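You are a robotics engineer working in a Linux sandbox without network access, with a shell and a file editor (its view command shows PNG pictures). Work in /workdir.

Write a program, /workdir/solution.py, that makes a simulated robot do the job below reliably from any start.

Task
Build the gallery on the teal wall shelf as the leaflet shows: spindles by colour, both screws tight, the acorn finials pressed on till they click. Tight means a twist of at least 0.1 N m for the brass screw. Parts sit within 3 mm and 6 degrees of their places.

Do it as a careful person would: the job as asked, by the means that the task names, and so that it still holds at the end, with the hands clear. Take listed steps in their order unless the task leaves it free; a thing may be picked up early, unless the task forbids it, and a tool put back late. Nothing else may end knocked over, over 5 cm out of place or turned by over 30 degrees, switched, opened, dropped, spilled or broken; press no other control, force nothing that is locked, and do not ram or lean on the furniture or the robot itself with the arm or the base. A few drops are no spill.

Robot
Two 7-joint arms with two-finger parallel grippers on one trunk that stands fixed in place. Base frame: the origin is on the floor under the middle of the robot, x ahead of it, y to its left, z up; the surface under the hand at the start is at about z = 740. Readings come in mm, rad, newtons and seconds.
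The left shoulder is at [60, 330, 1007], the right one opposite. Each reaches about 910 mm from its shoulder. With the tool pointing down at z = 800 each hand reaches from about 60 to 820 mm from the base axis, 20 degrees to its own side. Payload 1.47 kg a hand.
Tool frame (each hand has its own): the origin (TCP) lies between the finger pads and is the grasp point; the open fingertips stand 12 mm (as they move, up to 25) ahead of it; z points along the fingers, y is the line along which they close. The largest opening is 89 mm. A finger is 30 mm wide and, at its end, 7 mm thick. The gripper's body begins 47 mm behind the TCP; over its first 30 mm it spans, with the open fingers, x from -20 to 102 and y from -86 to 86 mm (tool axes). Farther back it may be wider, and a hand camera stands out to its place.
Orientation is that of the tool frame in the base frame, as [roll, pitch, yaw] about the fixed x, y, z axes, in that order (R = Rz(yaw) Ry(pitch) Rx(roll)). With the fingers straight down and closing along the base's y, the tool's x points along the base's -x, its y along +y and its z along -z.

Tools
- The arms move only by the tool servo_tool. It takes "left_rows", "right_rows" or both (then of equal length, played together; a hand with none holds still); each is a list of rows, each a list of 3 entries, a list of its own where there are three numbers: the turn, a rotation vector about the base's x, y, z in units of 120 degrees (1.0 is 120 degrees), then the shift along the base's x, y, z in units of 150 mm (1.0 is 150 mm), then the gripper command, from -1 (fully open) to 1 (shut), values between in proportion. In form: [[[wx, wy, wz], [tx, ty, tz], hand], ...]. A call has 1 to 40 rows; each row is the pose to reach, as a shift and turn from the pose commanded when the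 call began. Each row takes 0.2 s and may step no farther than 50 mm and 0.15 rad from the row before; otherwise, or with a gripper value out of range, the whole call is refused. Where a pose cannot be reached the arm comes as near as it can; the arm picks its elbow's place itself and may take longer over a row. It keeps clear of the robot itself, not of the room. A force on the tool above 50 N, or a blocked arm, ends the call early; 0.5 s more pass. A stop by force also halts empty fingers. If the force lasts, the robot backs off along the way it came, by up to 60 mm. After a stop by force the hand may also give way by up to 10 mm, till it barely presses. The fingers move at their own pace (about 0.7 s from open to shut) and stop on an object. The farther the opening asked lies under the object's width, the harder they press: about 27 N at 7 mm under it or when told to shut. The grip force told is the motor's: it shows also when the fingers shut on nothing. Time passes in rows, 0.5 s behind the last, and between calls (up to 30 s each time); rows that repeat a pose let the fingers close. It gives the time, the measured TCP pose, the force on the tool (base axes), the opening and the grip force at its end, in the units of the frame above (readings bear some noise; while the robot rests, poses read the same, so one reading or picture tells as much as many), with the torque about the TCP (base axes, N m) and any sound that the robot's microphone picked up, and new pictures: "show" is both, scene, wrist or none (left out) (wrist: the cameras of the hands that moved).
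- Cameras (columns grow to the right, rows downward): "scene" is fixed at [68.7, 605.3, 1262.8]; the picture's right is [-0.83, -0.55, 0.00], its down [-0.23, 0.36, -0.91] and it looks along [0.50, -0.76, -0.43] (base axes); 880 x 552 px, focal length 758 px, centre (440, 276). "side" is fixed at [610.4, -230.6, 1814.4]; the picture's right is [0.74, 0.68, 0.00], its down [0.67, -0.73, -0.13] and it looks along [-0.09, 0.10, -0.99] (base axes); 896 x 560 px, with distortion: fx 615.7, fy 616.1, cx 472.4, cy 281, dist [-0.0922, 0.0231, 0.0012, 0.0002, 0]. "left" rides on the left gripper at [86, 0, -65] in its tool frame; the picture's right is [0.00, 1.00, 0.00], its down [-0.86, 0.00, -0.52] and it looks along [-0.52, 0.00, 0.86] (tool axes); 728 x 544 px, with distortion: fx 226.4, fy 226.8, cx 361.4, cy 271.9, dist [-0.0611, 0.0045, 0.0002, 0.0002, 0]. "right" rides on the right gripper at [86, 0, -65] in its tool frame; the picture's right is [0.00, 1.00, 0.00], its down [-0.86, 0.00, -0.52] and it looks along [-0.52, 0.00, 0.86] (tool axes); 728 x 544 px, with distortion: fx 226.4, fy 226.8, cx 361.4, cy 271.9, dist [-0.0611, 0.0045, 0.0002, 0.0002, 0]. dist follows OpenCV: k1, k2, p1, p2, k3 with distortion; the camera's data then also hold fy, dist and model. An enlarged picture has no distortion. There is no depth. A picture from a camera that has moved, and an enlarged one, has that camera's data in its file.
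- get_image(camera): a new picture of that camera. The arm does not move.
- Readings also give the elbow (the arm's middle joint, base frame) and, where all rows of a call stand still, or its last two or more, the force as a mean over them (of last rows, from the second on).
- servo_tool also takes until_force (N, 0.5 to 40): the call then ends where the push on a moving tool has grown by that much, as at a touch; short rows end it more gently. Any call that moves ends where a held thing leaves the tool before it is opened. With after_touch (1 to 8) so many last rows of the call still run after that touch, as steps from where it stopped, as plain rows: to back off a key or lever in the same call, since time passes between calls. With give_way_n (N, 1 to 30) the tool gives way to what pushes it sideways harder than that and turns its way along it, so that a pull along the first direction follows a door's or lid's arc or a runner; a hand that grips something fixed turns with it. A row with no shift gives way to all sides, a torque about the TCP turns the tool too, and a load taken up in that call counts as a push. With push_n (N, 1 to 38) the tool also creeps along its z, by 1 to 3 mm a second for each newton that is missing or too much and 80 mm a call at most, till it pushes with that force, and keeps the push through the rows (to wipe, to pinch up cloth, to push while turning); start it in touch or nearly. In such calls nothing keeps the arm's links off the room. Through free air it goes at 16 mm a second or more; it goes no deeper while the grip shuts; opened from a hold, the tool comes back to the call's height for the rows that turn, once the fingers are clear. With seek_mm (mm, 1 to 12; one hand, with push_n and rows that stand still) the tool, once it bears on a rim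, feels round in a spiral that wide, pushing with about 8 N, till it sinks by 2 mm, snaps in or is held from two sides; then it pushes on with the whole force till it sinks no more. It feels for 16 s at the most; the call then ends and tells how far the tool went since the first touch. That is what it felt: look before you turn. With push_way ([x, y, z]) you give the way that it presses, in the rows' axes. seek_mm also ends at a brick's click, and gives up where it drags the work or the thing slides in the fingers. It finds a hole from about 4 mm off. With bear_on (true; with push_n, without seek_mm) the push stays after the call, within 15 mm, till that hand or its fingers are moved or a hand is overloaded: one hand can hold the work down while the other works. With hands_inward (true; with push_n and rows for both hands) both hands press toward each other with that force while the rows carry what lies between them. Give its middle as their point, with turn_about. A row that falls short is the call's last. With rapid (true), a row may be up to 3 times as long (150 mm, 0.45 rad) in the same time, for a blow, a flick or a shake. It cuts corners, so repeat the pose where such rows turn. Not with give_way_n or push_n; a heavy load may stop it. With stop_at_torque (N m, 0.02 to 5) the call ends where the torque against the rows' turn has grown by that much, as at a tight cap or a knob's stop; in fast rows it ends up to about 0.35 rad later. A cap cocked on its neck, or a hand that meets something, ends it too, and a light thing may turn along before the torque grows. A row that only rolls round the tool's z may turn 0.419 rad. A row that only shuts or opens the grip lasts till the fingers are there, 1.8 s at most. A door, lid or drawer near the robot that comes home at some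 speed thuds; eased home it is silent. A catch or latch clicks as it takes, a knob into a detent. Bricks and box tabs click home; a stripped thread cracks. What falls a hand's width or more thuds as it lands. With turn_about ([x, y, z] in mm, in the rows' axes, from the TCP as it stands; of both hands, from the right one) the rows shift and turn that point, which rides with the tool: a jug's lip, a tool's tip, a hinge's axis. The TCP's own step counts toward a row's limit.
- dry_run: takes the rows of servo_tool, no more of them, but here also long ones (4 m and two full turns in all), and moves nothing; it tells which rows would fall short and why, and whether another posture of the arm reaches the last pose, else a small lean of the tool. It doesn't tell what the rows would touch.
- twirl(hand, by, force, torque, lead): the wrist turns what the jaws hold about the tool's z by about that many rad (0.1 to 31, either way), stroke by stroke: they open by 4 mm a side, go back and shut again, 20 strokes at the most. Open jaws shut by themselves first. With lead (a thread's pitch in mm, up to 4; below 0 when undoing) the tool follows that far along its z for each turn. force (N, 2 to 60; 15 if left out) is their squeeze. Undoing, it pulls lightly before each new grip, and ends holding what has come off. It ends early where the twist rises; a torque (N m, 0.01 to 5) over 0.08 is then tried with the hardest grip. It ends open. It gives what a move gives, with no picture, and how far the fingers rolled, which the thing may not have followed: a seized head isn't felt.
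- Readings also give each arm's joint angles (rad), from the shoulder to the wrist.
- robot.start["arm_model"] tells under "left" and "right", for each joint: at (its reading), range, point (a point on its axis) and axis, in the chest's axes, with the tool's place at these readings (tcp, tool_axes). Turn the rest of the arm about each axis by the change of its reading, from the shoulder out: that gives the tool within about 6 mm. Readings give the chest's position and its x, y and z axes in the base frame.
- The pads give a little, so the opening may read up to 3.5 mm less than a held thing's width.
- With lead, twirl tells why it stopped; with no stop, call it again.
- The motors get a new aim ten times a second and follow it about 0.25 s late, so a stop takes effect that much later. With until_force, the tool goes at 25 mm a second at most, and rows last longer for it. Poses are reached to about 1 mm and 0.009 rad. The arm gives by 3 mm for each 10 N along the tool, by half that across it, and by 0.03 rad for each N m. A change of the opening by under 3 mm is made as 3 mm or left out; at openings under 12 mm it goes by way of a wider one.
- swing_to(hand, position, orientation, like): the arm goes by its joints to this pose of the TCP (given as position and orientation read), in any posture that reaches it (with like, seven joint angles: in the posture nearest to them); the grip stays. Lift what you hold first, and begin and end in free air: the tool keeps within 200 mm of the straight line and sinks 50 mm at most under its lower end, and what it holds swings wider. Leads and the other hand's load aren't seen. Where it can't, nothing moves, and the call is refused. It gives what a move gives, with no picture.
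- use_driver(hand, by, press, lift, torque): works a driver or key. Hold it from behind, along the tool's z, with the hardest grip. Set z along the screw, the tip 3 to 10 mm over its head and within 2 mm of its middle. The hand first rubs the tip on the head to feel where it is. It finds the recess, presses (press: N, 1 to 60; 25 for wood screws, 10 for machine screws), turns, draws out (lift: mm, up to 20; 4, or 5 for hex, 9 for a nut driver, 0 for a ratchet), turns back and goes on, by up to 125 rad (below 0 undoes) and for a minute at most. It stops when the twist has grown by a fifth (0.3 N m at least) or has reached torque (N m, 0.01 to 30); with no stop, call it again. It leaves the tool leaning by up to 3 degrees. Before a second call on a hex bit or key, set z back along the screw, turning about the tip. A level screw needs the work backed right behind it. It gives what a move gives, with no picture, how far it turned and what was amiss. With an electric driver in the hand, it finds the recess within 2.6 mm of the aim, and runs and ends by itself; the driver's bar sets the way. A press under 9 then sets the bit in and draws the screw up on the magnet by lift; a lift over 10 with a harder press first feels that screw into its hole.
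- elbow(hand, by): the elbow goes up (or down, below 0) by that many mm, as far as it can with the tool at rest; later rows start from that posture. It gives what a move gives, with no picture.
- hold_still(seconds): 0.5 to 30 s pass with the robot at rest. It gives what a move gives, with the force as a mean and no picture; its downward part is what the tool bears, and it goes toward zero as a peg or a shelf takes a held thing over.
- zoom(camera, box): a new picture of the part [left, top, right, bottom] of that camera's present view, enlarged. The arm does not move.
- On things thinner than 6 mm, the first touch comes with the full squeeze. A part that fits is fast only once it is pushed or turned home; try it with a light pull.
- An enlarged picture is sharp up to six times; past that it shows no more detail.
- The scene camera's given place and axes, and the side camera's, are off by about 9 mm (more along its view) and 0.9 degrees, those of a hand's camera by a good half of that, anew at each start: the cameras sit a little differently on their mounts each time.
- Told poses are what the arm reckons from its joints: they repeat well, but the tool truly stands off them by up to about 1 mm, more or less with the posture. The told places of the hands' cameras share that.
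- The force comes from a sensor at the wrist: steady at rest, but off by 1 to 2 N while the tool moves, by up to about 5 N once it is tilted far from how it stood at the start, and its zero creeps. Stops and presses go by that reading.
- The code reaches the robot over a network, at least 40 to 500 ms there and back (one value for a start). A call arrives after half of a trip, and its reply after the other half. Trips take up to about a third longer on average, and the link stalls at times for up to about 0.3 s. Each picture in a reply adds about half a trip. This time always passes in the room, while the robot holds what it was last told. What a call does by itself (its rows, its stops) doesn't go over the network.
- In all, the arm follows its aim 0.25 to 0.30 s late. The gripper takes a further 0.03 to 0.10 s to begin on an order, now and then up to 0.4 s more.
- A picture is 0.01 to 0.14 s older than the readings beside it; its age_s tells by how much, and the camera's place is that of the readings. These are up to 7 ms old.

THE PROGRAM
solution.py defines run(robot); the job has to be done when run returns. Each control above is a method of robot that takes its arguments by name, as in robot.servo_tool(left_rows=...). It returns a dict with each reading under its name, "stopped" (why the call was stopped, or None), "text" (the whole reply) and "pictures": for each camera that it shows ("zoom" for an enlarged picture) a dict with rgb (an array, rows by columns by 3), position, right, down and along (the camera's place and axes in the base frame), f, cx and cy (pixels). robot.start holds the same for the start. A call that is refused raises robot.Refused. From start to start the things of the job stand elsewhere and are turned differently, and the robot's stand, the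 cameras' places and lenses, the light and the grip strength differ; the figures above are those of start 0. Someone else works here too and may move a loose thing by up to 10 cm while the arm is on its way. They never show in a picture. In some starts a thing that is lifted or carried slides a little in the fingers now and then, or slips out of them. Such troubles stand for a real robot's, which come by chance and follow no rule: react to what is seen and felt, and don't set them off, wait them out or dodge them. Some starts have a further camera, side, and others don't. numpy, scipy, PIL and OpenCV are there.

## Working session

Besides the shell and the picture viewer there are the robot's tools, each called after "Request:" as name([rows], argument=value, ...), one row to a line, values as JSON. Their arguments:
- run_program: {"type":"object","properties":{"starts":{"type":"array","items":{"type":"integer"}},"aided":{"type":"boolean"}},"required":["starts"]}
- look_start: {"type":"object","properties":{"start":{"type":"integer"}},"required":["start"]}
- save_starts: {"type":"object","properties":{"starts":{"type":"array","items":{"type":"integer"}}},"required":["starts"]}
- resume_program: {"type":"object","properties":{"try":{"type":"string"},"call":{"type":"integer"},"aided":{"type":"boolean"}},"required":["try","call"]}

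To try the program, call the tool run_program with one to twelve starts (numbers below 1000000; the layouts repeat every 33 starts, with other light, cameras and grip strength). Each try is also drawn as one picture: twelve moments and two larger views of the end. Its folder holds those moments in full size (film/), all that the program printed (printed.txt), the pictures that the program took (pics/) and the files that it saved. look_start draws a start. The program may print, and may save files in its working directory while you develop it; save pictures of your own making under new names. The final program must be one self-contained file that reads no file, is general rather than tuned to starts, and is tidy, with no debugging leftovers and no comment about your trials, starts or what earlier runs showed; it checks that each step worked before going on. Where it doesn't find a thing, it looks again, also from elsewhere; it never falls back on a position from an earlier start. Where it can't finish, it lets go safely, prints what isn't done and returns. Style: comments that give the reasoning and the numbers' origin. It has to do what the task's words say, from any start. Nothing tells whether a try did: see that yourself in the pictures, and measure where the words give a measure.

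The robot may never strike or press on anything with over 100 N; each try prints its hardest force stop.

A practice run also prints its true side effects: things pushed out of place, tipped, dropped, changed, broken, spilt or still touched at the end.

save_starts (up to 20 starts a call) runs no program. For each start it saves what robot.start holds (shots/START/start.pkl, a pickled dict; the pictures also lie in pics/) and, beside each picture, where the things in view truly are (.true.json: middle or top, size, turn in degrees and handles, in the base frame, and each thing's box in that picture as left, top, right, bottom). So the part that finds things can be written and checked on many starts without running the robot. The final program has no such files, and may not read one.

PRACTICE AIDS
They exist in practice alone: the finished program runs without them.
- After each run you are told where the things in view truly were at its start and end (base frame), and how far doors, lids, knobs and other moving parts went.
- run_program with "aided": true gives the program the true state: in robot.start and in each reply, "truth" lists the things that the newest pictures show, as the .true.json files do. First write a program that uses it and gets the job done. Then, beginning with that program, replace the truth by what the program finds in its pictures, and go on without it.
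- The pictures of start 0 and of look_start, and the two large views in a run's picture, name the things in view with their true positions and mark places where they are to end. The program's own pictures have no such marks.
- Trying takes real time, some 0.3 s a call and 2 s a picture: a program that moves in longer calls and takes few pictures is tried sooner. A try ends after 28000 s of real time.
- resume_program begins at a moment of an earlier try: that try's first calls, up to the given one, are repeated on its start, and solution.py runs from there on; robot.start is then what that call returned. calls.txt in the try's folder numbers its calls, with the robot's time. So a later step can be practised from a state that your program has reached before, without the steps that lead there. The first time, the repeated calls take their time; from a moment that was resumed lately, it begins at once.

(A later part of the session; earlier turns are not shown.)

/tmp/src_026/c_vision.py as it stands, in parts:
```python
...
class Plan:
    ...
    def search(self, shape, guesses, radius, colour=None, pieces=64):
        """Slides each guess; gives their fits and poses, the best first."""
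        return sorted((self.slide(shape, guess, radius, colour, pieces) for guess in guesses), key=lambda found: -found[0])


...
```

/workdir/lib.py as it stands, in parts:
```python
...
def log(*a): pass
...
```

```bash
cd /workdir; sed -n 95,295p src/c_vision.py
```

```text
    def scale(self, point):
        """Pixels to a millimetre at that point."""
        return self.f / max((point - self.eye) @ self.pose[:3, 2], 1)

    def outline(self, shape, pose, others=Solids()):
        """The shape's edges that this picture shows: points and tangents in the base frame, and their rows."""
        seen = shape.edges_seen_from(apply(inverse(pose), self.eye))
        seen = seen[self.shows(apply(pose, seen[:, :3]))]
        points = apply(pose, seen[:, :3])
        keep = ~(self.hand + others).hide(points + unit(self.eye - points), self.eye)
        return points[keep], seen[keep, 3:6] @ pose[:3, :3].T, seen[keep]

    def match(self, points, tangents, reach):
        """Looks across each piece of edge, `reach` mm to each side, for the picture's edge.

        Gives for each piece how its image moves across the edge as the point moves (px per mm), how
        far off the picture's edge lies (px), its contrast and the piece's length (px).
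        """
        pixels = self.project(points)
        along = self.project(points + tangents / 2) - self.project(points - tangents / 2)
        length, along = np.linalg.norm(along, axis=1), unit(along)
        across = along @ [[0, 1], [-1, 0]]
        slope = np.stack([((self.project(points + 0.01 * e) - pixels) * across).sum(1) * 100 for e in np.eye(3)], 1)
        span = max(2.0, reach * self.scale(points.mean(0)))
        steps = np.arange(-np.ceil(span) - 1.5, np.ceil(span) + 1.6, 0.5)
        line = pixels[:, None] + steps[:, None] * across[:, None]
        colours = sum(sample(self.lab, line + k * along[:, None]) for k in (-2, -1, 0, 1, 2)) / 5
        # Colour counts for more than lightness, which shadows and highlights change as well.
        contrast = np.linalg.norm((colours[:, 4:] - colours[:, :-4]) * (1, 1.5, 1.5), axis=2)
        steps, rows = steps[2:-2], np.arange(len(points))
        before, here, after = contrast[:, :-2], contrast[:, 1:-1], contrast[:, 2:]
        merit = np.sqrt(here) * ((here >= before) & (here > after)) * np.exp(-(steps[1:-1] / span) ** 2)
        best = merit.argmax(1)
        before, here, after = before[rows, best], here[rows, best], after[rows, best]
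        offset = steps[1:-1][best] + 0.25 * (before - after) / np.minimum(before - 2 * here + after, -1e-6)
        found = merit[rows, best] > 0
        return slope, np.where(found, offset, span), np.where(found, here, 0), length


EDGE_CONTRAST = 2.5  # Lab units over two pixels; grain and wood figure stay under it
BLUR = 0.85  # px
MODEL_ERROR = 0.25  # how far a piece of edge may lie off its model, however sharp the picture


def edge_weights(contrast, length):
    return np.clip(contrast / EDGE_CONTRAST - 0.7, 0, 1) * np.minimum(length / 4, 1)


def robust_step(jacobian, offsets, weights, tolerance, prior):
    """One Gauss-Newton step in units of the prior's spread; edges beyond the tolerance fade out."""
    step = np.zeros(len(prior))
    for _ in range(5):
        w = weights / (1 + ((offsets - jacobian @ step) / tolerance) ** 2) ** 2
        step = np.linalg.solve(jacobian.T @ (jacobian * w[:, None]) + np.eye(len(prior)),
                               jacobian.T @ (w * offsets) - prior)
    return step


def fit(shape, guess, views, spread, reach=2.0, axes=np.eye(3), others=Solids(), pivot=None):
    """The pose near the guess at which the shape's edges meet the pictures' edges.

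    `spread` says how far the guess may be off: three shifts and three turns along `axes`.
    """
    spread, state, pose = np.array(spread, float), np.zeros(6), guess
    pivot = apply(guess, shape.middle) if pivot is None else pivot
    for span in reach * np.array([1, 0.7, 0.5, 0.35, 0.25, 0.2]):
        rows = []
        for view in views:
            points, tangents, _ = view.outline(shape, pose, others)
            if len(points) > 5:
                slope, offsets, contrast, length = view.match(points, tangents, span)
                lever = np.cross(points - pivot - axes @ (state * spread)[:3], slope)
                tolerance = np.full(len(points), max(0.8, 0.5 * span * view.scale(pivot)))
                weights = edge_weights(contrast, length) / (1 + (MODEL_ERROR * view.scale(pivot)) ** 2)
                rows.append((np.hstack([slope @ axes, lever @ axes]) * spread, offsets, weights, tolerance))
        if not rows:
            break
        state += robust_step(*map(np.concatenate, zip(*rows)), state)
        change = state * spread
        pose = shifted(turned(guess, axes @ change[3:], pivot), axes @ change[:3])
    return pose


def agreement(shape, pose, views, others=Solids(), tolerance=0.27):
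    """The share of the shape's edges that the pictures bear out, and those edges' length in mm.

    An edge may lie off by the tolerance and by the blur of the lens. One between two faces of the
    same colour counts if it shows, but is not missed if it doesn't.
    """
    good = total = 0.0
    for view in views:
        points, tangents, seen = view.outline(shape, pose, others)
        if len(points) > 5:
            scale = view.scale(points.mean(0))
            limit = tolerance * scale + BLUR
            _, offsets, contrast, length = view.match(points, tangents, 1.8 * limit / scale)
            credit = (np.abs(offsets) < limit) * np.clip(contrast / EDGE_CONTRAST - 0.8, 0, 1)
            good += (length * credit).sum() / scale
            total += (length * np.maximum(credit, shape.stand_out(seen, apply(inverse(pose), view.eye)))).sum() / scale
    return good / max(total, 1e-6), total


def best_fit(shape, guesses, view, spread, others=Solids(), tolerance=0.27, **options):
    """Fits from each guess and gives the best share and pose. Each guess comes with a handicap on its share."""
    best = -np.inf, 0.0, None
    for handicap, guess in sorted(guesses, key=lambda option: option[0]):
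        if best[0] > 0.99 - handicap:
            break
        pose = fit(shape, guess, [view], spread, others=others, **options)
        share = min(agreement(part, pose, [view], others, tolerance)[0] for part in (shape, *TELLTALES.get(shape, ())))
        best = max(best, (share - handicap, share, pose), key=lambda option: option[0])
    return best[1:]


class Plan:
    """Pictures laid flat on a level plane, where moving a thing only shifts its outline.

    One picture shows a whole thing as its camera sees it. Several agree only about what lies in the plane.
    """

    def __init__(self, views, centre, half, step, skip=Solids()):
        self.views, self.centre, self.step = views, np.array(centre, float), step
        self.eye = views[0].eye if len(views) == 1 else self.centre + 1e5 * UP
        self.count = int(half / step)
        ticks = np.arange(-self.count, self.count + 1) * step
        self.grid = self.centre + np.stack(np.meshgrid(ticks, ticks, [0.0], indexing="ij"), -1)[:, :, 0]
        wanted = skip.distance(self.grid.reshape(-1, 3)).reshape(self.grid.shape[:2]) > 0
        self.shown = [view.shows(self.grid) & wanted for view in views]
        self.likenesses = {}

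    def flat(self, view, image):
        blur = 0.4 * self.step * view.scale(self.centre)
        return sample(cv2.GaussianBlur(image, (0, 0), blur) if blur > 1 else image, view.project(self.grid))

    def strength(self):
        """For eight directions: how clear an edge of that direction is at or next to each cell, 0 to 1."""
        best = np.zeros((8,) + self.grid.shape[:2], np.float32)
        for view, shown in zip(self.views, self.shown):
            lab = self.flat(view, view.lab) * np.float32([1, 1.5, 1.5])
            dx, dy = cv2.Sobel(lab, -1, 0, 1) / 4, cv2.Sobel(lab, -1, 1, 0) / 4
            xx, xy, yy = (dx * dx).sum(2), (dx * dy).sum(2), (dy * dy).sum(2)
            angle = np.float32(np.arange(8) * np.pi / 8)[:, None, None]
            power = np.sqrt(np.maximum(xx * np.cos(angle) ** 2 + xy * np.sin(2 * angle) + yy * np.sin(angle) ** 2, 0))
            best = np.maximum(best, (power - 1.5 * np.roll(power, 4, 0) - 1) * shown)
        return np.stack([cv2.dilate(clear / (clear + 5), np.ones((2, 2))) for clear in best])

    def likeness(self, colour):
        if colour not in self.likenesses:
            self.likenesses[colour] = np.max([likeness(self.flat(view, view.tone), colour) * shown
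                                              for view, shown in zip(self.views, self.shown)], 0)
        return self.likenesses[colour]

    def cells(self, points):
        flat = self.eye + (points - self.eye) * (self.centre[2] - self.eye[2]) / np.minimum(points[:, 2:] - self.eye[2], -1)
        return (flat - self.centre)[:, :2] / self.step + self.count

    def in_plane(self, points):
        return np.abs(points[:, 2] - self.centre[2]) < (np.inf if len(self.views) == 1 else 16)

    def gather(self, maps, cells, r):
        """The mean of the maps at their cells, for each shift of all the cells by up to r."""
        total = np.zeros((2 * r + 1, 2 * r + 1), np.float32)
        inside = (np.abs(np.round(cells) - self.count) <= self.count - r).all(1).tolist()
        for values, (i, j) in itertools.compress(zip(maps, np.round(cells).astype(int).tolist()), inside):
            total += values[i - r:i + r + 1, j - r:j + r + 1]
        return total / max(len(cells), 1)

    def slide(self, shape, pose, radius, colour=None, pieces=64):
        """Slides the shape by up to `radius` to where its edges and colour fit best; gives the fit and the pose."""
        seen = shape.edges_seen_from(apply(inverse(pose), self.eye))
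        seen = seen[self.in_plane(apply(pose, seen[:, :3]))]
        points, tangents = apply(pose, seen[:, :3]), seen[:, 3:6] @ pose[:3, :3].T
        ways = self.cells(points + tangents / 2) - self.cells(points - tangents / 2)
        lengths = np.cumsum(np.linalg.norm(ways, axis=1))
        chosen = np.searchsorted(lengths, (np.arange(pieces) + 0.5) / pieces * lengths[-1])
        directions = np.round(np.arctan2(ways[chosen, 1], ways[chosen, 0]) / (np.pi / 8) + 4).astype(int) % 8
        r = int(radius / self.step)
        total = self.gather([self.strength[k] for k in directions], self.cells(points[chosen]) + 0.5, r)
        if colour is not None:
            core = apply(pose, shape.core)
            core = core[self.in_plane(core)]
            total *= 0.2 + 0.8 * self.gather(itertools.repeat(self.likeness(colour)), self.cells(core), r)
        i, j = np.unravel_index(total.argmax(), total.shape)
        gain = self.step * (self.eye[2] - points[:, 2].mean()) / (self.eye[2] - self.centre[2])
        return float(total[i, j]), shifted(pose, gain * np.array([i - r, j - r, 0]))

    def search(self, shape, guesses, radius, colour=None, pieces=64):
        """Slides each guess; gives their fits and poses, the best first."""
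        return sorted((self.slide(shape, guess, radius, colour, pieces) for guess in guesses), key=lambda found: -found[0])


def blobs(mask):
    """The connected patches of a mask as arrays of cell indices, the largest first."""
    count, labels, stats, _ = cv2.connectedComponentsWithStats(mask.astype(np.uint8))
    found = []
    for k in 1 + np.argsort(-stats[1:, 4]):
        left, top, width, height, _ = stats[k]
        found.append(np.argwhere(labels[top:top + height, left:left + width] == k) + (top, left))
    return found
```

```bash
cd /workdir; python3 - <<'E'
import glob,re
for f in sorted(glob.glob('runs/026_*/log.txt')):
    kind=None;out=[]
    for l in open(f):
        m=re.search(r'inspect (\w+)',l)
        if m: kind=m.group(1)
        if kind=='screw' and ('] peck' in l or 'INSERTED' in l or '] held' in l):
            out.append(l.strip()[:110])
    if sum('peck' in o for o in out)>2:
        print(f);print('\n'.join(out))
E
```

```text
runs/026_start34/log.txt
[568 1001.3] held 0.83 [-0.92 -0.07 -0.49] [ 0.   -1.82  0.03]
[570 1005.0] peck 0 [ 1.    0.88 17.02] [0.7 0.6 1.3]
[574 1008.0] held 0.80 [-0.61  0.18  0.08] [-0.01 -3.29 -0.09]
[574 1008.0] held 0.80 [-0.61  0.18  0.08] [-0.01 -3.29 -0.09]
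[576 1012.9] peck 0 [-0.22 -0.22 16.29] [0.6 1.  1.5]
[580 1015.8] held 0.78 [-0.63  0.3  -0.04] [-0.02 -0.73 -0.43]
[580 1015.8] held 0.95 [-0.56  0.28 -1.56] [  0.08 -11.24  -0.99]
[583 1019.6] held 0.95 [-0.05  0.05 -0.06] [ 0.08 -0.87 -0.52]
[586 1024.3] peck 1 [-0.28 -0.05 15.81] [0.6 0.6 1.4]
[590 1027.2] held 0.93 [-0.22 -0.11 -0.05] [-0.08 -3.18  0.28]
[593 1031.8] peck 2 [-0.62 -0.54 15.53] [0.  0.3 1. ]
[597 1034.7] held 0.91 [-0.17 -0.11 -0.02] [-0.15 -2.71  0.49]
[600 1039.4] peck 3 [ 1.19  1.35 15.11] [0.1 0.6 1. ]
[604 1042.3] held 0.75 [ 0.63 -0.13  0.15] [-0.19 -1.72  0.57]
[604 1042.3] held 0.90 [ 1.72 -0.31 -2.67] [ -0.32 -12.06   0.91]
[607 1048.7] peck 0 [  0.3    0.   132.88] [0.2 0.3 0. ]
[636 1094.1] held 0.99 [-0.31 -0.09  0.22] [0.07 0.24 0.52]
[638 1097.6] peck 0 [ 0.73  0.19 17.66] [-0.1 -0.1 -0.1]
[642 1100.5] held 0.99 [-1.12  0.18  0.04] [-0.03 -5.02 -0.47]
[644 1104.2] peck 0 [ 0.65 -0.3  16.19] [ 0.6 -0.1  0.6]
[648 1107.1] held 0.93 [-0.5   0.19  0.03] [ 0.   -3.32 -0.62]
[651 1112.0] peck 1 [-0.48  0.37 15.72] [0.2 0.  0.1]
[655 1114.9] held 0.93 [-0.51  0.11 -0.03] [ 0.04 -3.83 -0.54]
[658 1119.9] peck 2 [-1.04 -0.35 14.84] [ 0.5 -0.3  1. ]
[662 1122.8] held 0.94 [-0.13  0.06 -0.  ] [ 0.05 -3.88 -0.36]
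[665 1127.8] peck 3 [ 0.61  0.47 14.53] [0.2 0.3 0.2]
[669 1130.7] held 0.97 [-0.35  0.11 -0.07] [ 0.08 -2.64 -0.38]
[672 1135.9] peck 4 [-0.41 -0.46 13.78] [0.  0.  0.8]
[678 1148.2] peck 0 [ 1.1   0.93 12.55] [-0.4 -0.5  1. ]
[703 1185.0] held 1.00 [-0.18  0.1   0.29] [-0.03 -0.17 -0.22]
[705 1190.4] peck 0 [0.46 1.02 0.47] [0.6 1.  1.3]
[707 1191.5] held 0.95 [-0.8  -0.02  0.12] [-0.   -2.32  0.01]
[707 1191.5] INSERTED screw [ 0.48  0.57 -0.19] [0.5 0.8 1.1] 0
[737 1237.0] held 0.99 [-0.38  0.03  0.14] [0.02 0.12 0.12]
[739 1241.9] peck 0 [0.72 0.48 0.25] [-0.6  0.2  5.7]
[741 1243.0] held 0.97 [-0.54  0.02  0.08] [ 0.01 -1.77  0.06]
[741 1243.0] INSERTED screw [ 0.56  0.74 -0.17] [-0.5 -0.1  5.6] 0
runs/026_start46/log.txt
[462  854.2] held 0.97 [-0.5  -0.21  0.15] [ 0.06 -1.34 -0.  ]
[464  859.8] peck 0 [1.11 0.07 0.05] [-1.5 -0.4  7.4]
[466  861.1] held 0.93 [-0.   -0.01  0.1 ] [0.04 0.66 0.  ]
[466  861.1] INSERTED screw [ 1.33  0.16 -0.05] [-1.7 -0.1  7.1] 0
[528  983.1] held 0.94 [-0.22 -0.31 -0.36] [0.14 0.85 0.97]
[530  987.5] peck 0 [ 0.49  0.87 16.45] [ 2.3  0.4 -1.2]
[534  991.0] held 0.97 [ 0.04 -0.07  0.02] [0.11 0.23 0.76]
[536  997.0] peck 0 [0.5  0.36 0.18] [ 2.6  0.2 -0.2]
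[538  998.4] held 0.96 [-0.65  0.09  0.08] [ 0.02 -2.28  0.09]
[538  998.4] INSERTED screw [-1.36  0.04 -0.61] [ 2.4  0.  -0.9] 0
runs/026_start51/log.txt
[479  787.2] held 0.99 [-0.51 -0.06  0.27] [ 0.03 -0.11  0.21]
[481  790.8] peck 0 [ 0.85 -0.47 17.13] [-1.   1.1 -0.1]
[485  794.5] held 0.98 [-0.2  -0.01  0.15] [ 0.01 -0.2   0.06]
[487  799.7] peck 0 [-0.03  0.38  0.37] [-0.1  0.6 -0.2]
[489  800.8] held 0.98 [-0.51  0.02  0.06] [-0.   -1.81 -0.04]
[489  800.8] INSERTED screw [-1.86  1.19 -0.29] [ 0.   0.1 -0.8] 0
[535  871.7] held 0.99 [-0.43  0.1  -0.03] [-0.01 -1.07 -0.08]
[537  876.5] peck 0 [0.59 0.11 0.03] [-1.9 -0.1  5.1]
[539  877.6] held 1.00 [-0.49 -0.03  0.06] [-0.   -1.67 -0.01]
[539  877.6] INSERTED screw [ 0.73  0.3  -0.28] [-1.6  0.1  4.9] 0
```

```bash
cd /workdir; grep -n "touch\|stroke\|TROUBLE\|CROSS\|TWIST" runs/026_start51/log.txt | cut -c1-170 | head -70; grep -n "THREAD_START =\|RAIL_HEIGHT" src/b_shapes.py | head
```

```text
650:[551  893.6] touch [0.58 0.6  0.44] yaw 7 tilt -0
656:[557  904.1] stroke [('sq', 796, 176), ('br', 851, -64)]
662:[563  914.4] stroke [('sq', 796, 176), ('br', 850, 67)]
668:[569  924.8] stroke [('sq', 796, 177), ('br', 849, -162)]
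674:[575  935.2] stroke [('sq', 796, 176), ('br', 849, -31)]
680:[581  946.1] stroke [('sq', 796, 177), ('br', 848, 100)]
686:[587  956.6] stroke [('sq', 796, 176), ('br', 848, -129)]
692:[593  967.0] stroke [('sq', 796, 176), ('br', 847, 2)]
698:[599  977.5] stroke [('sq', 796, 176), ('br', 846, 135)]
704:[605  988.0] stroke [('sq', 796, 176), ('br', 846, -94)]
710:[611  998.4] stroke [('sq', 797, 176), ('br', 845, 143)]
716:[617 1009.3] stroke [('sq', 796, 176), ('br', 845, 141)]
722:[623 1019.7] stroke [('sq', 796, 176), ('br', 845, 139)]
737:[635 1038.0] touch [0.04 0.17 0.5 ] yaw -28 tilt 3
743:[641 1048.0] stroke [('sq', 797, -2), ('br', 851, -75)]
749:[647 1059.1] stroke [('sq', 797, -3), ('br', 850, 57)]
755:[653 1069.6] stroke [('sq', 796, -3), ('br', 850, -168)]
761:[659 1080.0] stroke [('sq', 796, -2), ('br', 849, -36)]
767:[665 1090.6] stroke [('sq', 796, -2), ('br', 848, 99)]
773:[671 1101.4] stroke [('sq', 796, -2), ('br', 848, -122)]
779:[677 1112.2] stroke [('sq', 796, -2), ('br', 847, 14)]
785:[683 1123.2] stroke [('sq', 796, -2), ('br', 846, 152)]
790:[688 1130.4] stroke [('sq', 797, -1), ('br', 847, 153)]
795:[693 1137.6] stroke [('sq', 797, -1), ('br', 847, 154)]
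800:[698 1145.1] stroke [('sq', 796, -1), ('br', 846, 154)]
805:[703 1152.3] stroke [('sq', 796, -1), ('br', 846, 154)]
834:[727 1191.3] CROSS -5.1316753683675715 [('sq', 796, 176), ('br', 845, 140)]
847:[739 1206.0] CROSS -24.84258845020712 [('sq', 796, 176), ('br', 845, 140)]
863:[752 1227.3] TWIST 0.01 [('sq', 796, 176), ('br', 845, 143)]
876:[764 1241.3] CROSS -14.070462630265146 [('sq', 796, 176), ('br', 845, 143)]
892:[777 1263.4] TWIST 0.13999999999999999 [('sq', 796, 176), ('br', 845, 137)]
902:[786 1271.3] CROSS -17.696371826376666 [('sq', 796, 176), ('br', 845, 137)]
918:[799 1292.6] TWIST 0.24000000000000002 [('sq', 796, 176), ('br', 845, 119)]
931:[811 1305.9] CROSS -10.440354853472925 [('sq', 796, -1), ('br', 846, 154)]
944:[823 1322.5] CROSS -20.30821234493881 [('sq', 796, -1), ('br', 846, 154)]
960:[836 1343.7] TWIST -0.03 [('sq', 796, -1), ('br', 846, 147)]
970:[845 1352.0] CROSS -26.608908344276387 [('sq', 796, -1), ('br', 846, 147)]
986:[858 1373.1] TWIST -0.030000000000000002 [('sq', 797, -1), ('br', 846, 137)]
999:[870 1389.5] CROSS -6.329141672947301 [('sq', 797, -1), ('br', 846, 137)]
1015:[883 1411.1] TWIST 0.020000000000000018 [('sq', 797, -1), ('br', 846, 102)]
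1028:[895 1426.8] CROSS 0.5064068109712447 [('sq', 797, -1), ('br', 846, 102)]
1044:[908 1448.1] TWIST 0.010000000000000009 [('sq', 797, -1), ('br', 846, 91)]
1056:[918 1463.0] CROSS -1.2927150711016087 [('sq', 797, -1), ('br', 846, 91)]
1072:[931 1484.4] TWIST -0.020000000000000004 [('sq', 796, -1), ('br', 846, 57)]
1085:[943 1499.0] CROSS -17.604287123707 [('sq', 796, -1), ('br', 846, 57)]
1101:[956 1520.4] TWIST -0.010000000000000009 [('sq', 796, -1), ('br', 846, 57)]
1111:[965 1530.9] CROSS -14.0842509467239 [('sq', 796, -1), ('br', 846, 57)]
1127:[978 1552.6] TWIST -0.07 [('sq', 796, -1), ('br', 846, 33)]
1142:[988 1581.3] TROUBLE the screwdriver does not get a screw tight 
1168:[1010 1613.5] CROSS 37.83123213433867 [('sq', 796, -1), ('br', 846, 33)]
1179:[1020 1626.3] CROSS 3.4678301043375064 [('sq', 796, -1), ('br', 846, 33)]
1195:[1033 1647.6] TWIST -0.1 [('sq', 796, -1), ('br', 846, 13)]
1205:[1042 1658.6] CROSS -1.8009477539744883 [('sq', 796, -1), ('br', 846, 13)]
1221:[1055 1680.3] TWIST -0.010000000000000002 [('sq', 797, -1), ('br', 846, -21)]
1234:[1067 1697.1] CROSS -11.225987945628427 [('sq', 797, -1), ('br', 846, -21)]
1250:[1080 1718.7] TWIST -0.05000000000000002 [('sq', 797, -1), ('br', 846, -56)]
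1263:[1092 1733.1] CROSS -23.316281587676823 [('sq', 797, -1), ('br', 846, -56)]
1279:[1105 1754.5] TWIST 0.0 [('sq', 797, -1), ('br', 846, -91)]
1290:[1115 1767.5] CROSS -3.4197756119590124 [('sq', 797, -1), ('br', 846, -91)]
1306:[1128 1789.7] TWIST -0.03 [('sq', 796, -1), ('br', 846, -91)]
1319:[1140 1803.2] CROSS 4.156103962568016 [('sq', 796, -1), ('br', 846, -91)]
1335:[1153 1824.6] TWIST -0.04000000000000001 [('sq', 796, -2), ('br', 846, -125)]
1345:[1162 1834.4] CROSS -14.100147476653651 [('sq', 796, -2), ('br', 846, -125)]
1361:[1175 1856.4] TWIST -0.04000000000000001 [('sq', 796, -2), ('br', 846, -153)]
1370:[1181 1871.5] TROUBLE the screwdriver does not get a screw tight 
1394:[1201 1901.3] CROSS 19.702510845693443 [('sq', 796, -2), ('br', 846, -153)]
1405:[1211 1911.1] CROSS -1.040772783674764 [('sq', 796, -2), ('br', 846, -153)]
1421:[1224 1932.8] TWIST -0.009999999999999995 [('sq', 796, -2), ('br', 845, 176)]
1431:[1233 1941.6] CROSS -0.6947854083504724 [('sq', 796, -2), ('br', 845, 176)]
1447:[1246 1963.4] TWIST 0.030000000000000002 [('sq', 796, -2), ('br', 845, 160)]
205:SHELF_HEIGHT, RECESS, TENON, POST_LENGTH, RAIL_HEIGHT = 20.0, 3.0, 15.0, 85.0, 16.0
207:THREAD_START = 1.5  # how far a loose screw's tip sinks into its post
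231:    box((-12, 12), (-152, 152), (0, RAIL_HEIGHT)), box_edges((-12, 12), (-152, 152), (0, RAIL_HEIGHT), 2.5),
232:    *(rim_edges((0, y, RAIL_HEIGHT), 3.3, count=20) for y in (-POST_Y, POST_Y)))
```

```bash
cd /workdir; sed -n 770,815p runs/026_start51/log.txt | cut -c1-175
```

```text
[668 1099.2]    l servo_tool 14  p [709.3   8.6 882. ] yaw -143 tilt -1 w 10.9 28.1 F [-0.7  3.5  3.6] T [-0.04 -0.1  -0.01] q [ 0.37  1.13  0.3   0.57 -0.28  1.41 -1.96]  
[669 1100.3]    l servo_tool 1  p [708.3   6.8 881.3] yaw -142 tilt -1 w 23.0 0.0 F [-1.1 -0.3  1.9] T [-0.05 -0.11  0.01] q [ 0.37  1.13  0.3   0.57 -0.28  1.41 -1.95]  
[671 1101.4] view 148 left f 1336
[671 1101.4] stroke [('sq', 796, -2), ('br', 848, -122)]
[672 1105.3]    l servo_tool 14  p [708.9   6.7 881.9] yaw 87 tilt -1 w 23.0 0.1 F [-0.7  0.5  0.6] T [-0.08 -0.12  0.  ] q [ 0.52  1.12 -0.18  0.58  0.17  1.4   1.93]  
[673 1106.3]    l servo_tool 1  p [708.7   6.7 881.7] yaw 87 tilt -1 w 10.9 28.2 F [-0.9  0.3  0.6] T [-0.06 -0.11 -0.01] q [ 0.52  1.12 -0.18  0.58  0.17  1.4   1.93]  
[674 1110.0]    l servo_tool 14  p [708.9   8.1 882. ] yaw -143 tilt -2 w 10.5 27.9 F [-1.2  3.   3. ] T [ 0.   -0.12  0.  ] q [ 0.38  1.14  0.3   0.56 -0.28  1.42 -1.96]  
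[675 1111.1]    l servo_tool 1  p [708.9   6.6 881.1] yaw -143 tilt -1 w 23.0 0.0 F [-0.6  0.   1.4] T [-0.03 -0.13 -0.01] q [ 0.38  1.15  0.3   0.55 -0.28  1.42 -1.96]  
[677 1112.2] view 149 left f 1334
[677 1112.2] stroke [('sq', 796, -2), ('br', 847, 14)]
[678 1116.4]    l servo_tool 14  p [709.2   6.9 881.1] yaw 87 tilt -1 w 23.0 0.0 F [-0.8  0.3  0.9] T [-0.05 -0.14 -0.01] q [ 0.52  1.13 -0.18  0.56  0.17  1.41  1.93]  
[679 1117.7]    l servo_tool 1  p [709.1   7.2 882.1] yaw 87 tilt -1 w 10.5 28.4 F [-0.5  0.3  2.5] T [-0.05 -0.13 -0.01] q [ 0.52  1.13 -0.18  0.56  0.17  1.41  1.93]  
[680 1121.1]    l servo_tool 14  p [708.6   7.8 881.8] yaw -143 tilt -1 w 10.5 27.7 F [-0.7  2.1  2.6] T [ 0.   -0.12 -0.01] q [ 0.37  1.12  0.3   0.58 -0.28  1.41 -1.95]  
[681 1122.1]    l servo_tool 1  p [708.5   6.5 881.3] yaw -143 tilt -1 w 23.0 0.0 F [-1.5 -0.7  2.7] T [-0.05 -0.11  0.02] q [ 0.38  1.13  0.3   0.57 -0.28  1.41 -1.95]  
[683 1123.2] view 150 left f 1336
[683 1123.2] stroke [('sq', 796, -2), ('br', 846, 152)]
[684 1127.1]    l servo_tool 14  p [708.5   6.6 881.5] yaw 87 tilt -1 w 23.0 0.0 F [-0.8  0.1  0.6] T [-0.04 -0.15 -0.01] q [ 0.51  1.13 -0.18  0.56  0.17  1.41  1.93]  
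[685 1128.2]    l servo_tool 1  p [709.4   7.  884.6] yaw 86 tilt -1 w 0.0 20.8 F [-0.6  0.1  4.1] T [-0.01 -0.17 -0.02] q [ 0.52  1.12 -0.18  0.57  0.17  1.41  1.93]  
[686 1129.3]    l servo_tool 1  p [709.5   6.7 885.5] yaw 86 tilt -1 w 23.0 0.1 F [-0.8 -0.1  5. ] T [ 0.01 -0.13  0.01] q [ 0.52  1.11 -0.18  0.58  0.17  1.4   1.93]  
[688 1130.4] view 151 left f 1340
[688 1130.4] stroke [('sq', 797, -1), ('br', 847, 153)]
[689 1134.2]    l servo_tool 14  p [709.6   6.7 884.7] yaw 86 tilt -1 w 23.0 0.1 F [-0.5 -0.1  4.4] T [-0.03 -0.11  0.  ] q [ 0.52  1.11 -0.18  0.58  0.17  1.4   1.93]  
[690 1135.5]    l servo_tool 1  p [709.6   6.8 884.9] yaw 86 tilt -1 w 0.0 21.8 F [-0.3  0.2  4.6] T [-0.02 -0.16 -0.01] q [ 0.51  1.14 -0.18  0.53  0.17  1.42  1.93]  
[691 1136.5]    l servo_tool 1  p [709.8   6.8 885.1] yaw 86 tilt -1 w 23.0 0.0 F [-0.7  0.2  4.9] T [-0.05 -0.12 -0.02] q [ 0.51  1.13 -0.18  0.55  0.17  1.41  1.93]  
[693 1137.6] view 152 left f 1340
[693 1137.6] stroke [('sq', 797, -1), ('br', 847, 154)]
[694 1141.3]    l servo_tool 14  p [709.7   6.8 884.6] yaw 86 tilt -1 w 23.0 0.1 F [-0.7  0.5  4.8] T [-0.03 -0.12 -0.02] q [ 0.51  1.13 -0.18  0.56  0.17  1.41  1.93]  
[695 1142.6]    l servo_tool 1  p [709.4   6.8 885.1] yaw 87 tilt -1 w 0.0 20.2 F [-0.1  0.1  5. ] T [-0.05 -0.14 -0.01] q [ 0.52  1.1  -0.18  0.6   0.17  1.39  1.93]  
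[696 1144.0]    l servo_tool 1  p [709.2   6.8 885. ] yaw 87 tilt -1 w 22.6 0.0 F [-0.9  0.1  0.7] T [-0.03 -0.15 -0.01] q [ 0.52  1.1  -0.18  0.6   0.17  1.39  1.93]  
[698 1145.1] view 153 left f 1340
[698 1145.1] stroke [('sq', 796, -1), ('br', 846, 154)]
[699 1148.9]    l servo_tool 14  p [709.2   6.8 885.2] yaw 87 tilt -1 w 22.6 0.0 F [-0.9  0.2  0.8] T [-0.05 -0.15 -0.01] q [ 0.52  1.1  -0.18  0.6   0.17  1.39  1.93]  
[700 1150.0]    l servo_tool 1  p [709.2   6.8 885.2] yaw 87 tilt -1 w 0.0 22.9 F [-0.9  0.2  0.8] T [-0.04 -0.15  0.  ] q [ 0.52  1.1  -0.18  0.6   0.17  1.39  1.93]  
[701 1151.2]    l servo_tool 1  p [709.2   6.8 885.1] yaw 87 tilt -1 w 22.6 0.1 F [-0.7  0.3  0.9] T [-0.06 -0.13 -0.01] q [ 0.52  1.1  -0.18  0.6   0.17  1.39  1.93]  
[703 1152.3] view 154 left f 1340
[703 1152.3] stroke [('sq', 796, -1), ('br', 846, 154)]
[704 1153.8]    l servo_tool 2  p [706.7   7.8 906.1] yaw 87 tilt -1 w 22.6 0.1 F [-0.7  0.2  0.5] T [-0.04 -0.13  0.  ] q [ 0.49  1.19 -0.18  0.37  0.17  1.53  1.94]  
[706 1154.9] view 155 left f 1198
[706 1154.9] seat [  1.   190.22] [ 1.62  0.25 -0.35] [ 1.01 -6.05 -9.13]
[706 1154.9] SEATED? screw 0.97 [ 0.29  0.22 -0.31] [0.82 1.09 0.02]
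[706 1154.9] CHECKPOINT 706 15 cpu 176
[707 1158.2]    l swing_to   p [ 639.4  478.3 1038.4] yaw 77 tilt -3 w 22.6 0.0 F [-0.8  0.3  0.5] T [-0.05 -0.14  0.  ] q [-0.19  0.41 -0.11  1.31  0.12  1.4   1.03]  
[708 1160.1]    l swing_to   p [ 289.9  618.2 1026.3] yaw 60 tilt 0 w 22.6 0.0 F [-0.7  0.5  0.9] T [-0.09 -0.13  0.  ] q [-0.93 -0.38  0.03  2.24  0.01  1.27  0.14]  
[709 1164.9]    r servo_tool 16  p [ 762.1 -395.7  870.9] yaw -15 tilt 19 w 23.0 0.1 F [ 0.2 -0.2 -0.5] T [0.02 0.01 0.03] q [ 0.24  0.72 -0.42  1.47  0.34  0.68 -0.01]  
[711 1166.0] view 156 right f 227
[711 1166.0] inspect screwdriver [ 824.02 -412.51  762.46] [-0.01 -1.    0.05] [  0.95 462.61   1.  ] moved [ 0.47  0.02 -0.13]
```

```bash
cd /workdir; python3 - <<'E'
import glob,re,collections
R=collections.defaultdict(list)
for f in sorted(glob.glob('runs/02[3-6]_*/log.txt')):
    L=open(f).read().split('\n')
    for i,l in enumerate(L):
        m=re.search(r'INSERTED (\w+)',l)
        if m and '] held' in L[i-1]:
            v=[float(x) for x in L[i-1].split('[')[-1].strip(']').split()]
            R[m.group(1)].append(round(abs(v[1]),1))
for k,v in R.items(): print(k,len(v),sorted(v)[-8:])
E
grep -n "finial" runs/026_start37/log.txt | tail -12 | cut -c1-170
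```

```text
post 48 [1.4, 1.4, 1.6, 1.7, 1.7, 1.7, 1.8, 2.0]
ferrule 118 [0.3, 0.3, 0.3, 0.3, 0.3, 0.3, 0.6, 0.7]
blue 44 [0.4, 0.4, 0.4, 0.5, 0.6, 0.6, 0.6, 2.7]
orange 44 [0.5, 0.5, 0.6, 0.7, 0.8, 0.8, 0.9, 1.1]
yellow 21 [0.4, 0.4, 0.4, 0.4, 0.7, 1.0, 1.1, 1.5]
rail 21 [0.7, 0.7, 0.7, 0.7, 0.8, 0.8, 0.8, 0.9]
screw 41 [2.3, 2.3, 2.4, 2.4, 2.5, 2.6, 3.1, 3.5]
finial 4 [1.8, 2.7, 15.7, 17.0]
862:[748 1188.9] inspect finial [ 660.89 -311.59  763.67] [-0. -0.  1.] [  1.   111.     0.87] moved [-0.15 -0.02  0.02]
885:[766 1214.4] INSERTED finial [1.18 0.48 1.11] [0.5 0.1 4.3] 0
891:[771 1219.8] SEATED? finial 0.21 [-0.17 -0.68 -0.03] [-0.1   0.7   0.01]
897:[776 1226.2] SEATED? finial 0.34 [-2.05 -0.25  0.37] [ 0.07 -0.02 -0.02]
901:[781 1232.4] second look finial [ 607.16 -113.56  869.69] 0.0 -> finial [ 607.21 -116.98  869.64] [-0.05  0.07  1.  ] 0.0 [  0.45 108.32   0.  ]
902:[781 1232.4] TROUBLE the finial is not in its seat 
907:[786 1247.4] second look finial [ 626.86 -362.68  759.13] 5.1 -> finial [ 626.96 -362.52  759.13] [ 0.96  0.27 -0.08] 4.6 [  0.98 146.87   0.61]
908:[786 1247.4] inspect finial [ 626.96 -362.52  759.13] [ 0.96  0.27 -0.08] [  0.98 146.87   0.61] moved [ 0.32 -1.08 -0.02]
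929:[803 1275.8] INSERTED finial [ 0.68  1.35 -3.92] [-0.2  0.7  4.5] 1
939:[813 1296.6] second look finial [462.84 -86.26 759.16] 5.7 -> finial [462.41 -85.98 759.15] [ 0.67 -0.73 -0.09] 5.5 [  0.98 125.78   0.88]
940:[813 1296.6] inspect finial [462.41 -85.98 759.15] [ 0.67 -0.73 -0.09] [  0.98 125.78   0.88] moved [-1.55  0.02 -0.01]
961:[830 1324.9] INSERTED finial [ 0.44 -0.97 -3.07] [-0.8 -0.7  5.1] 1
```

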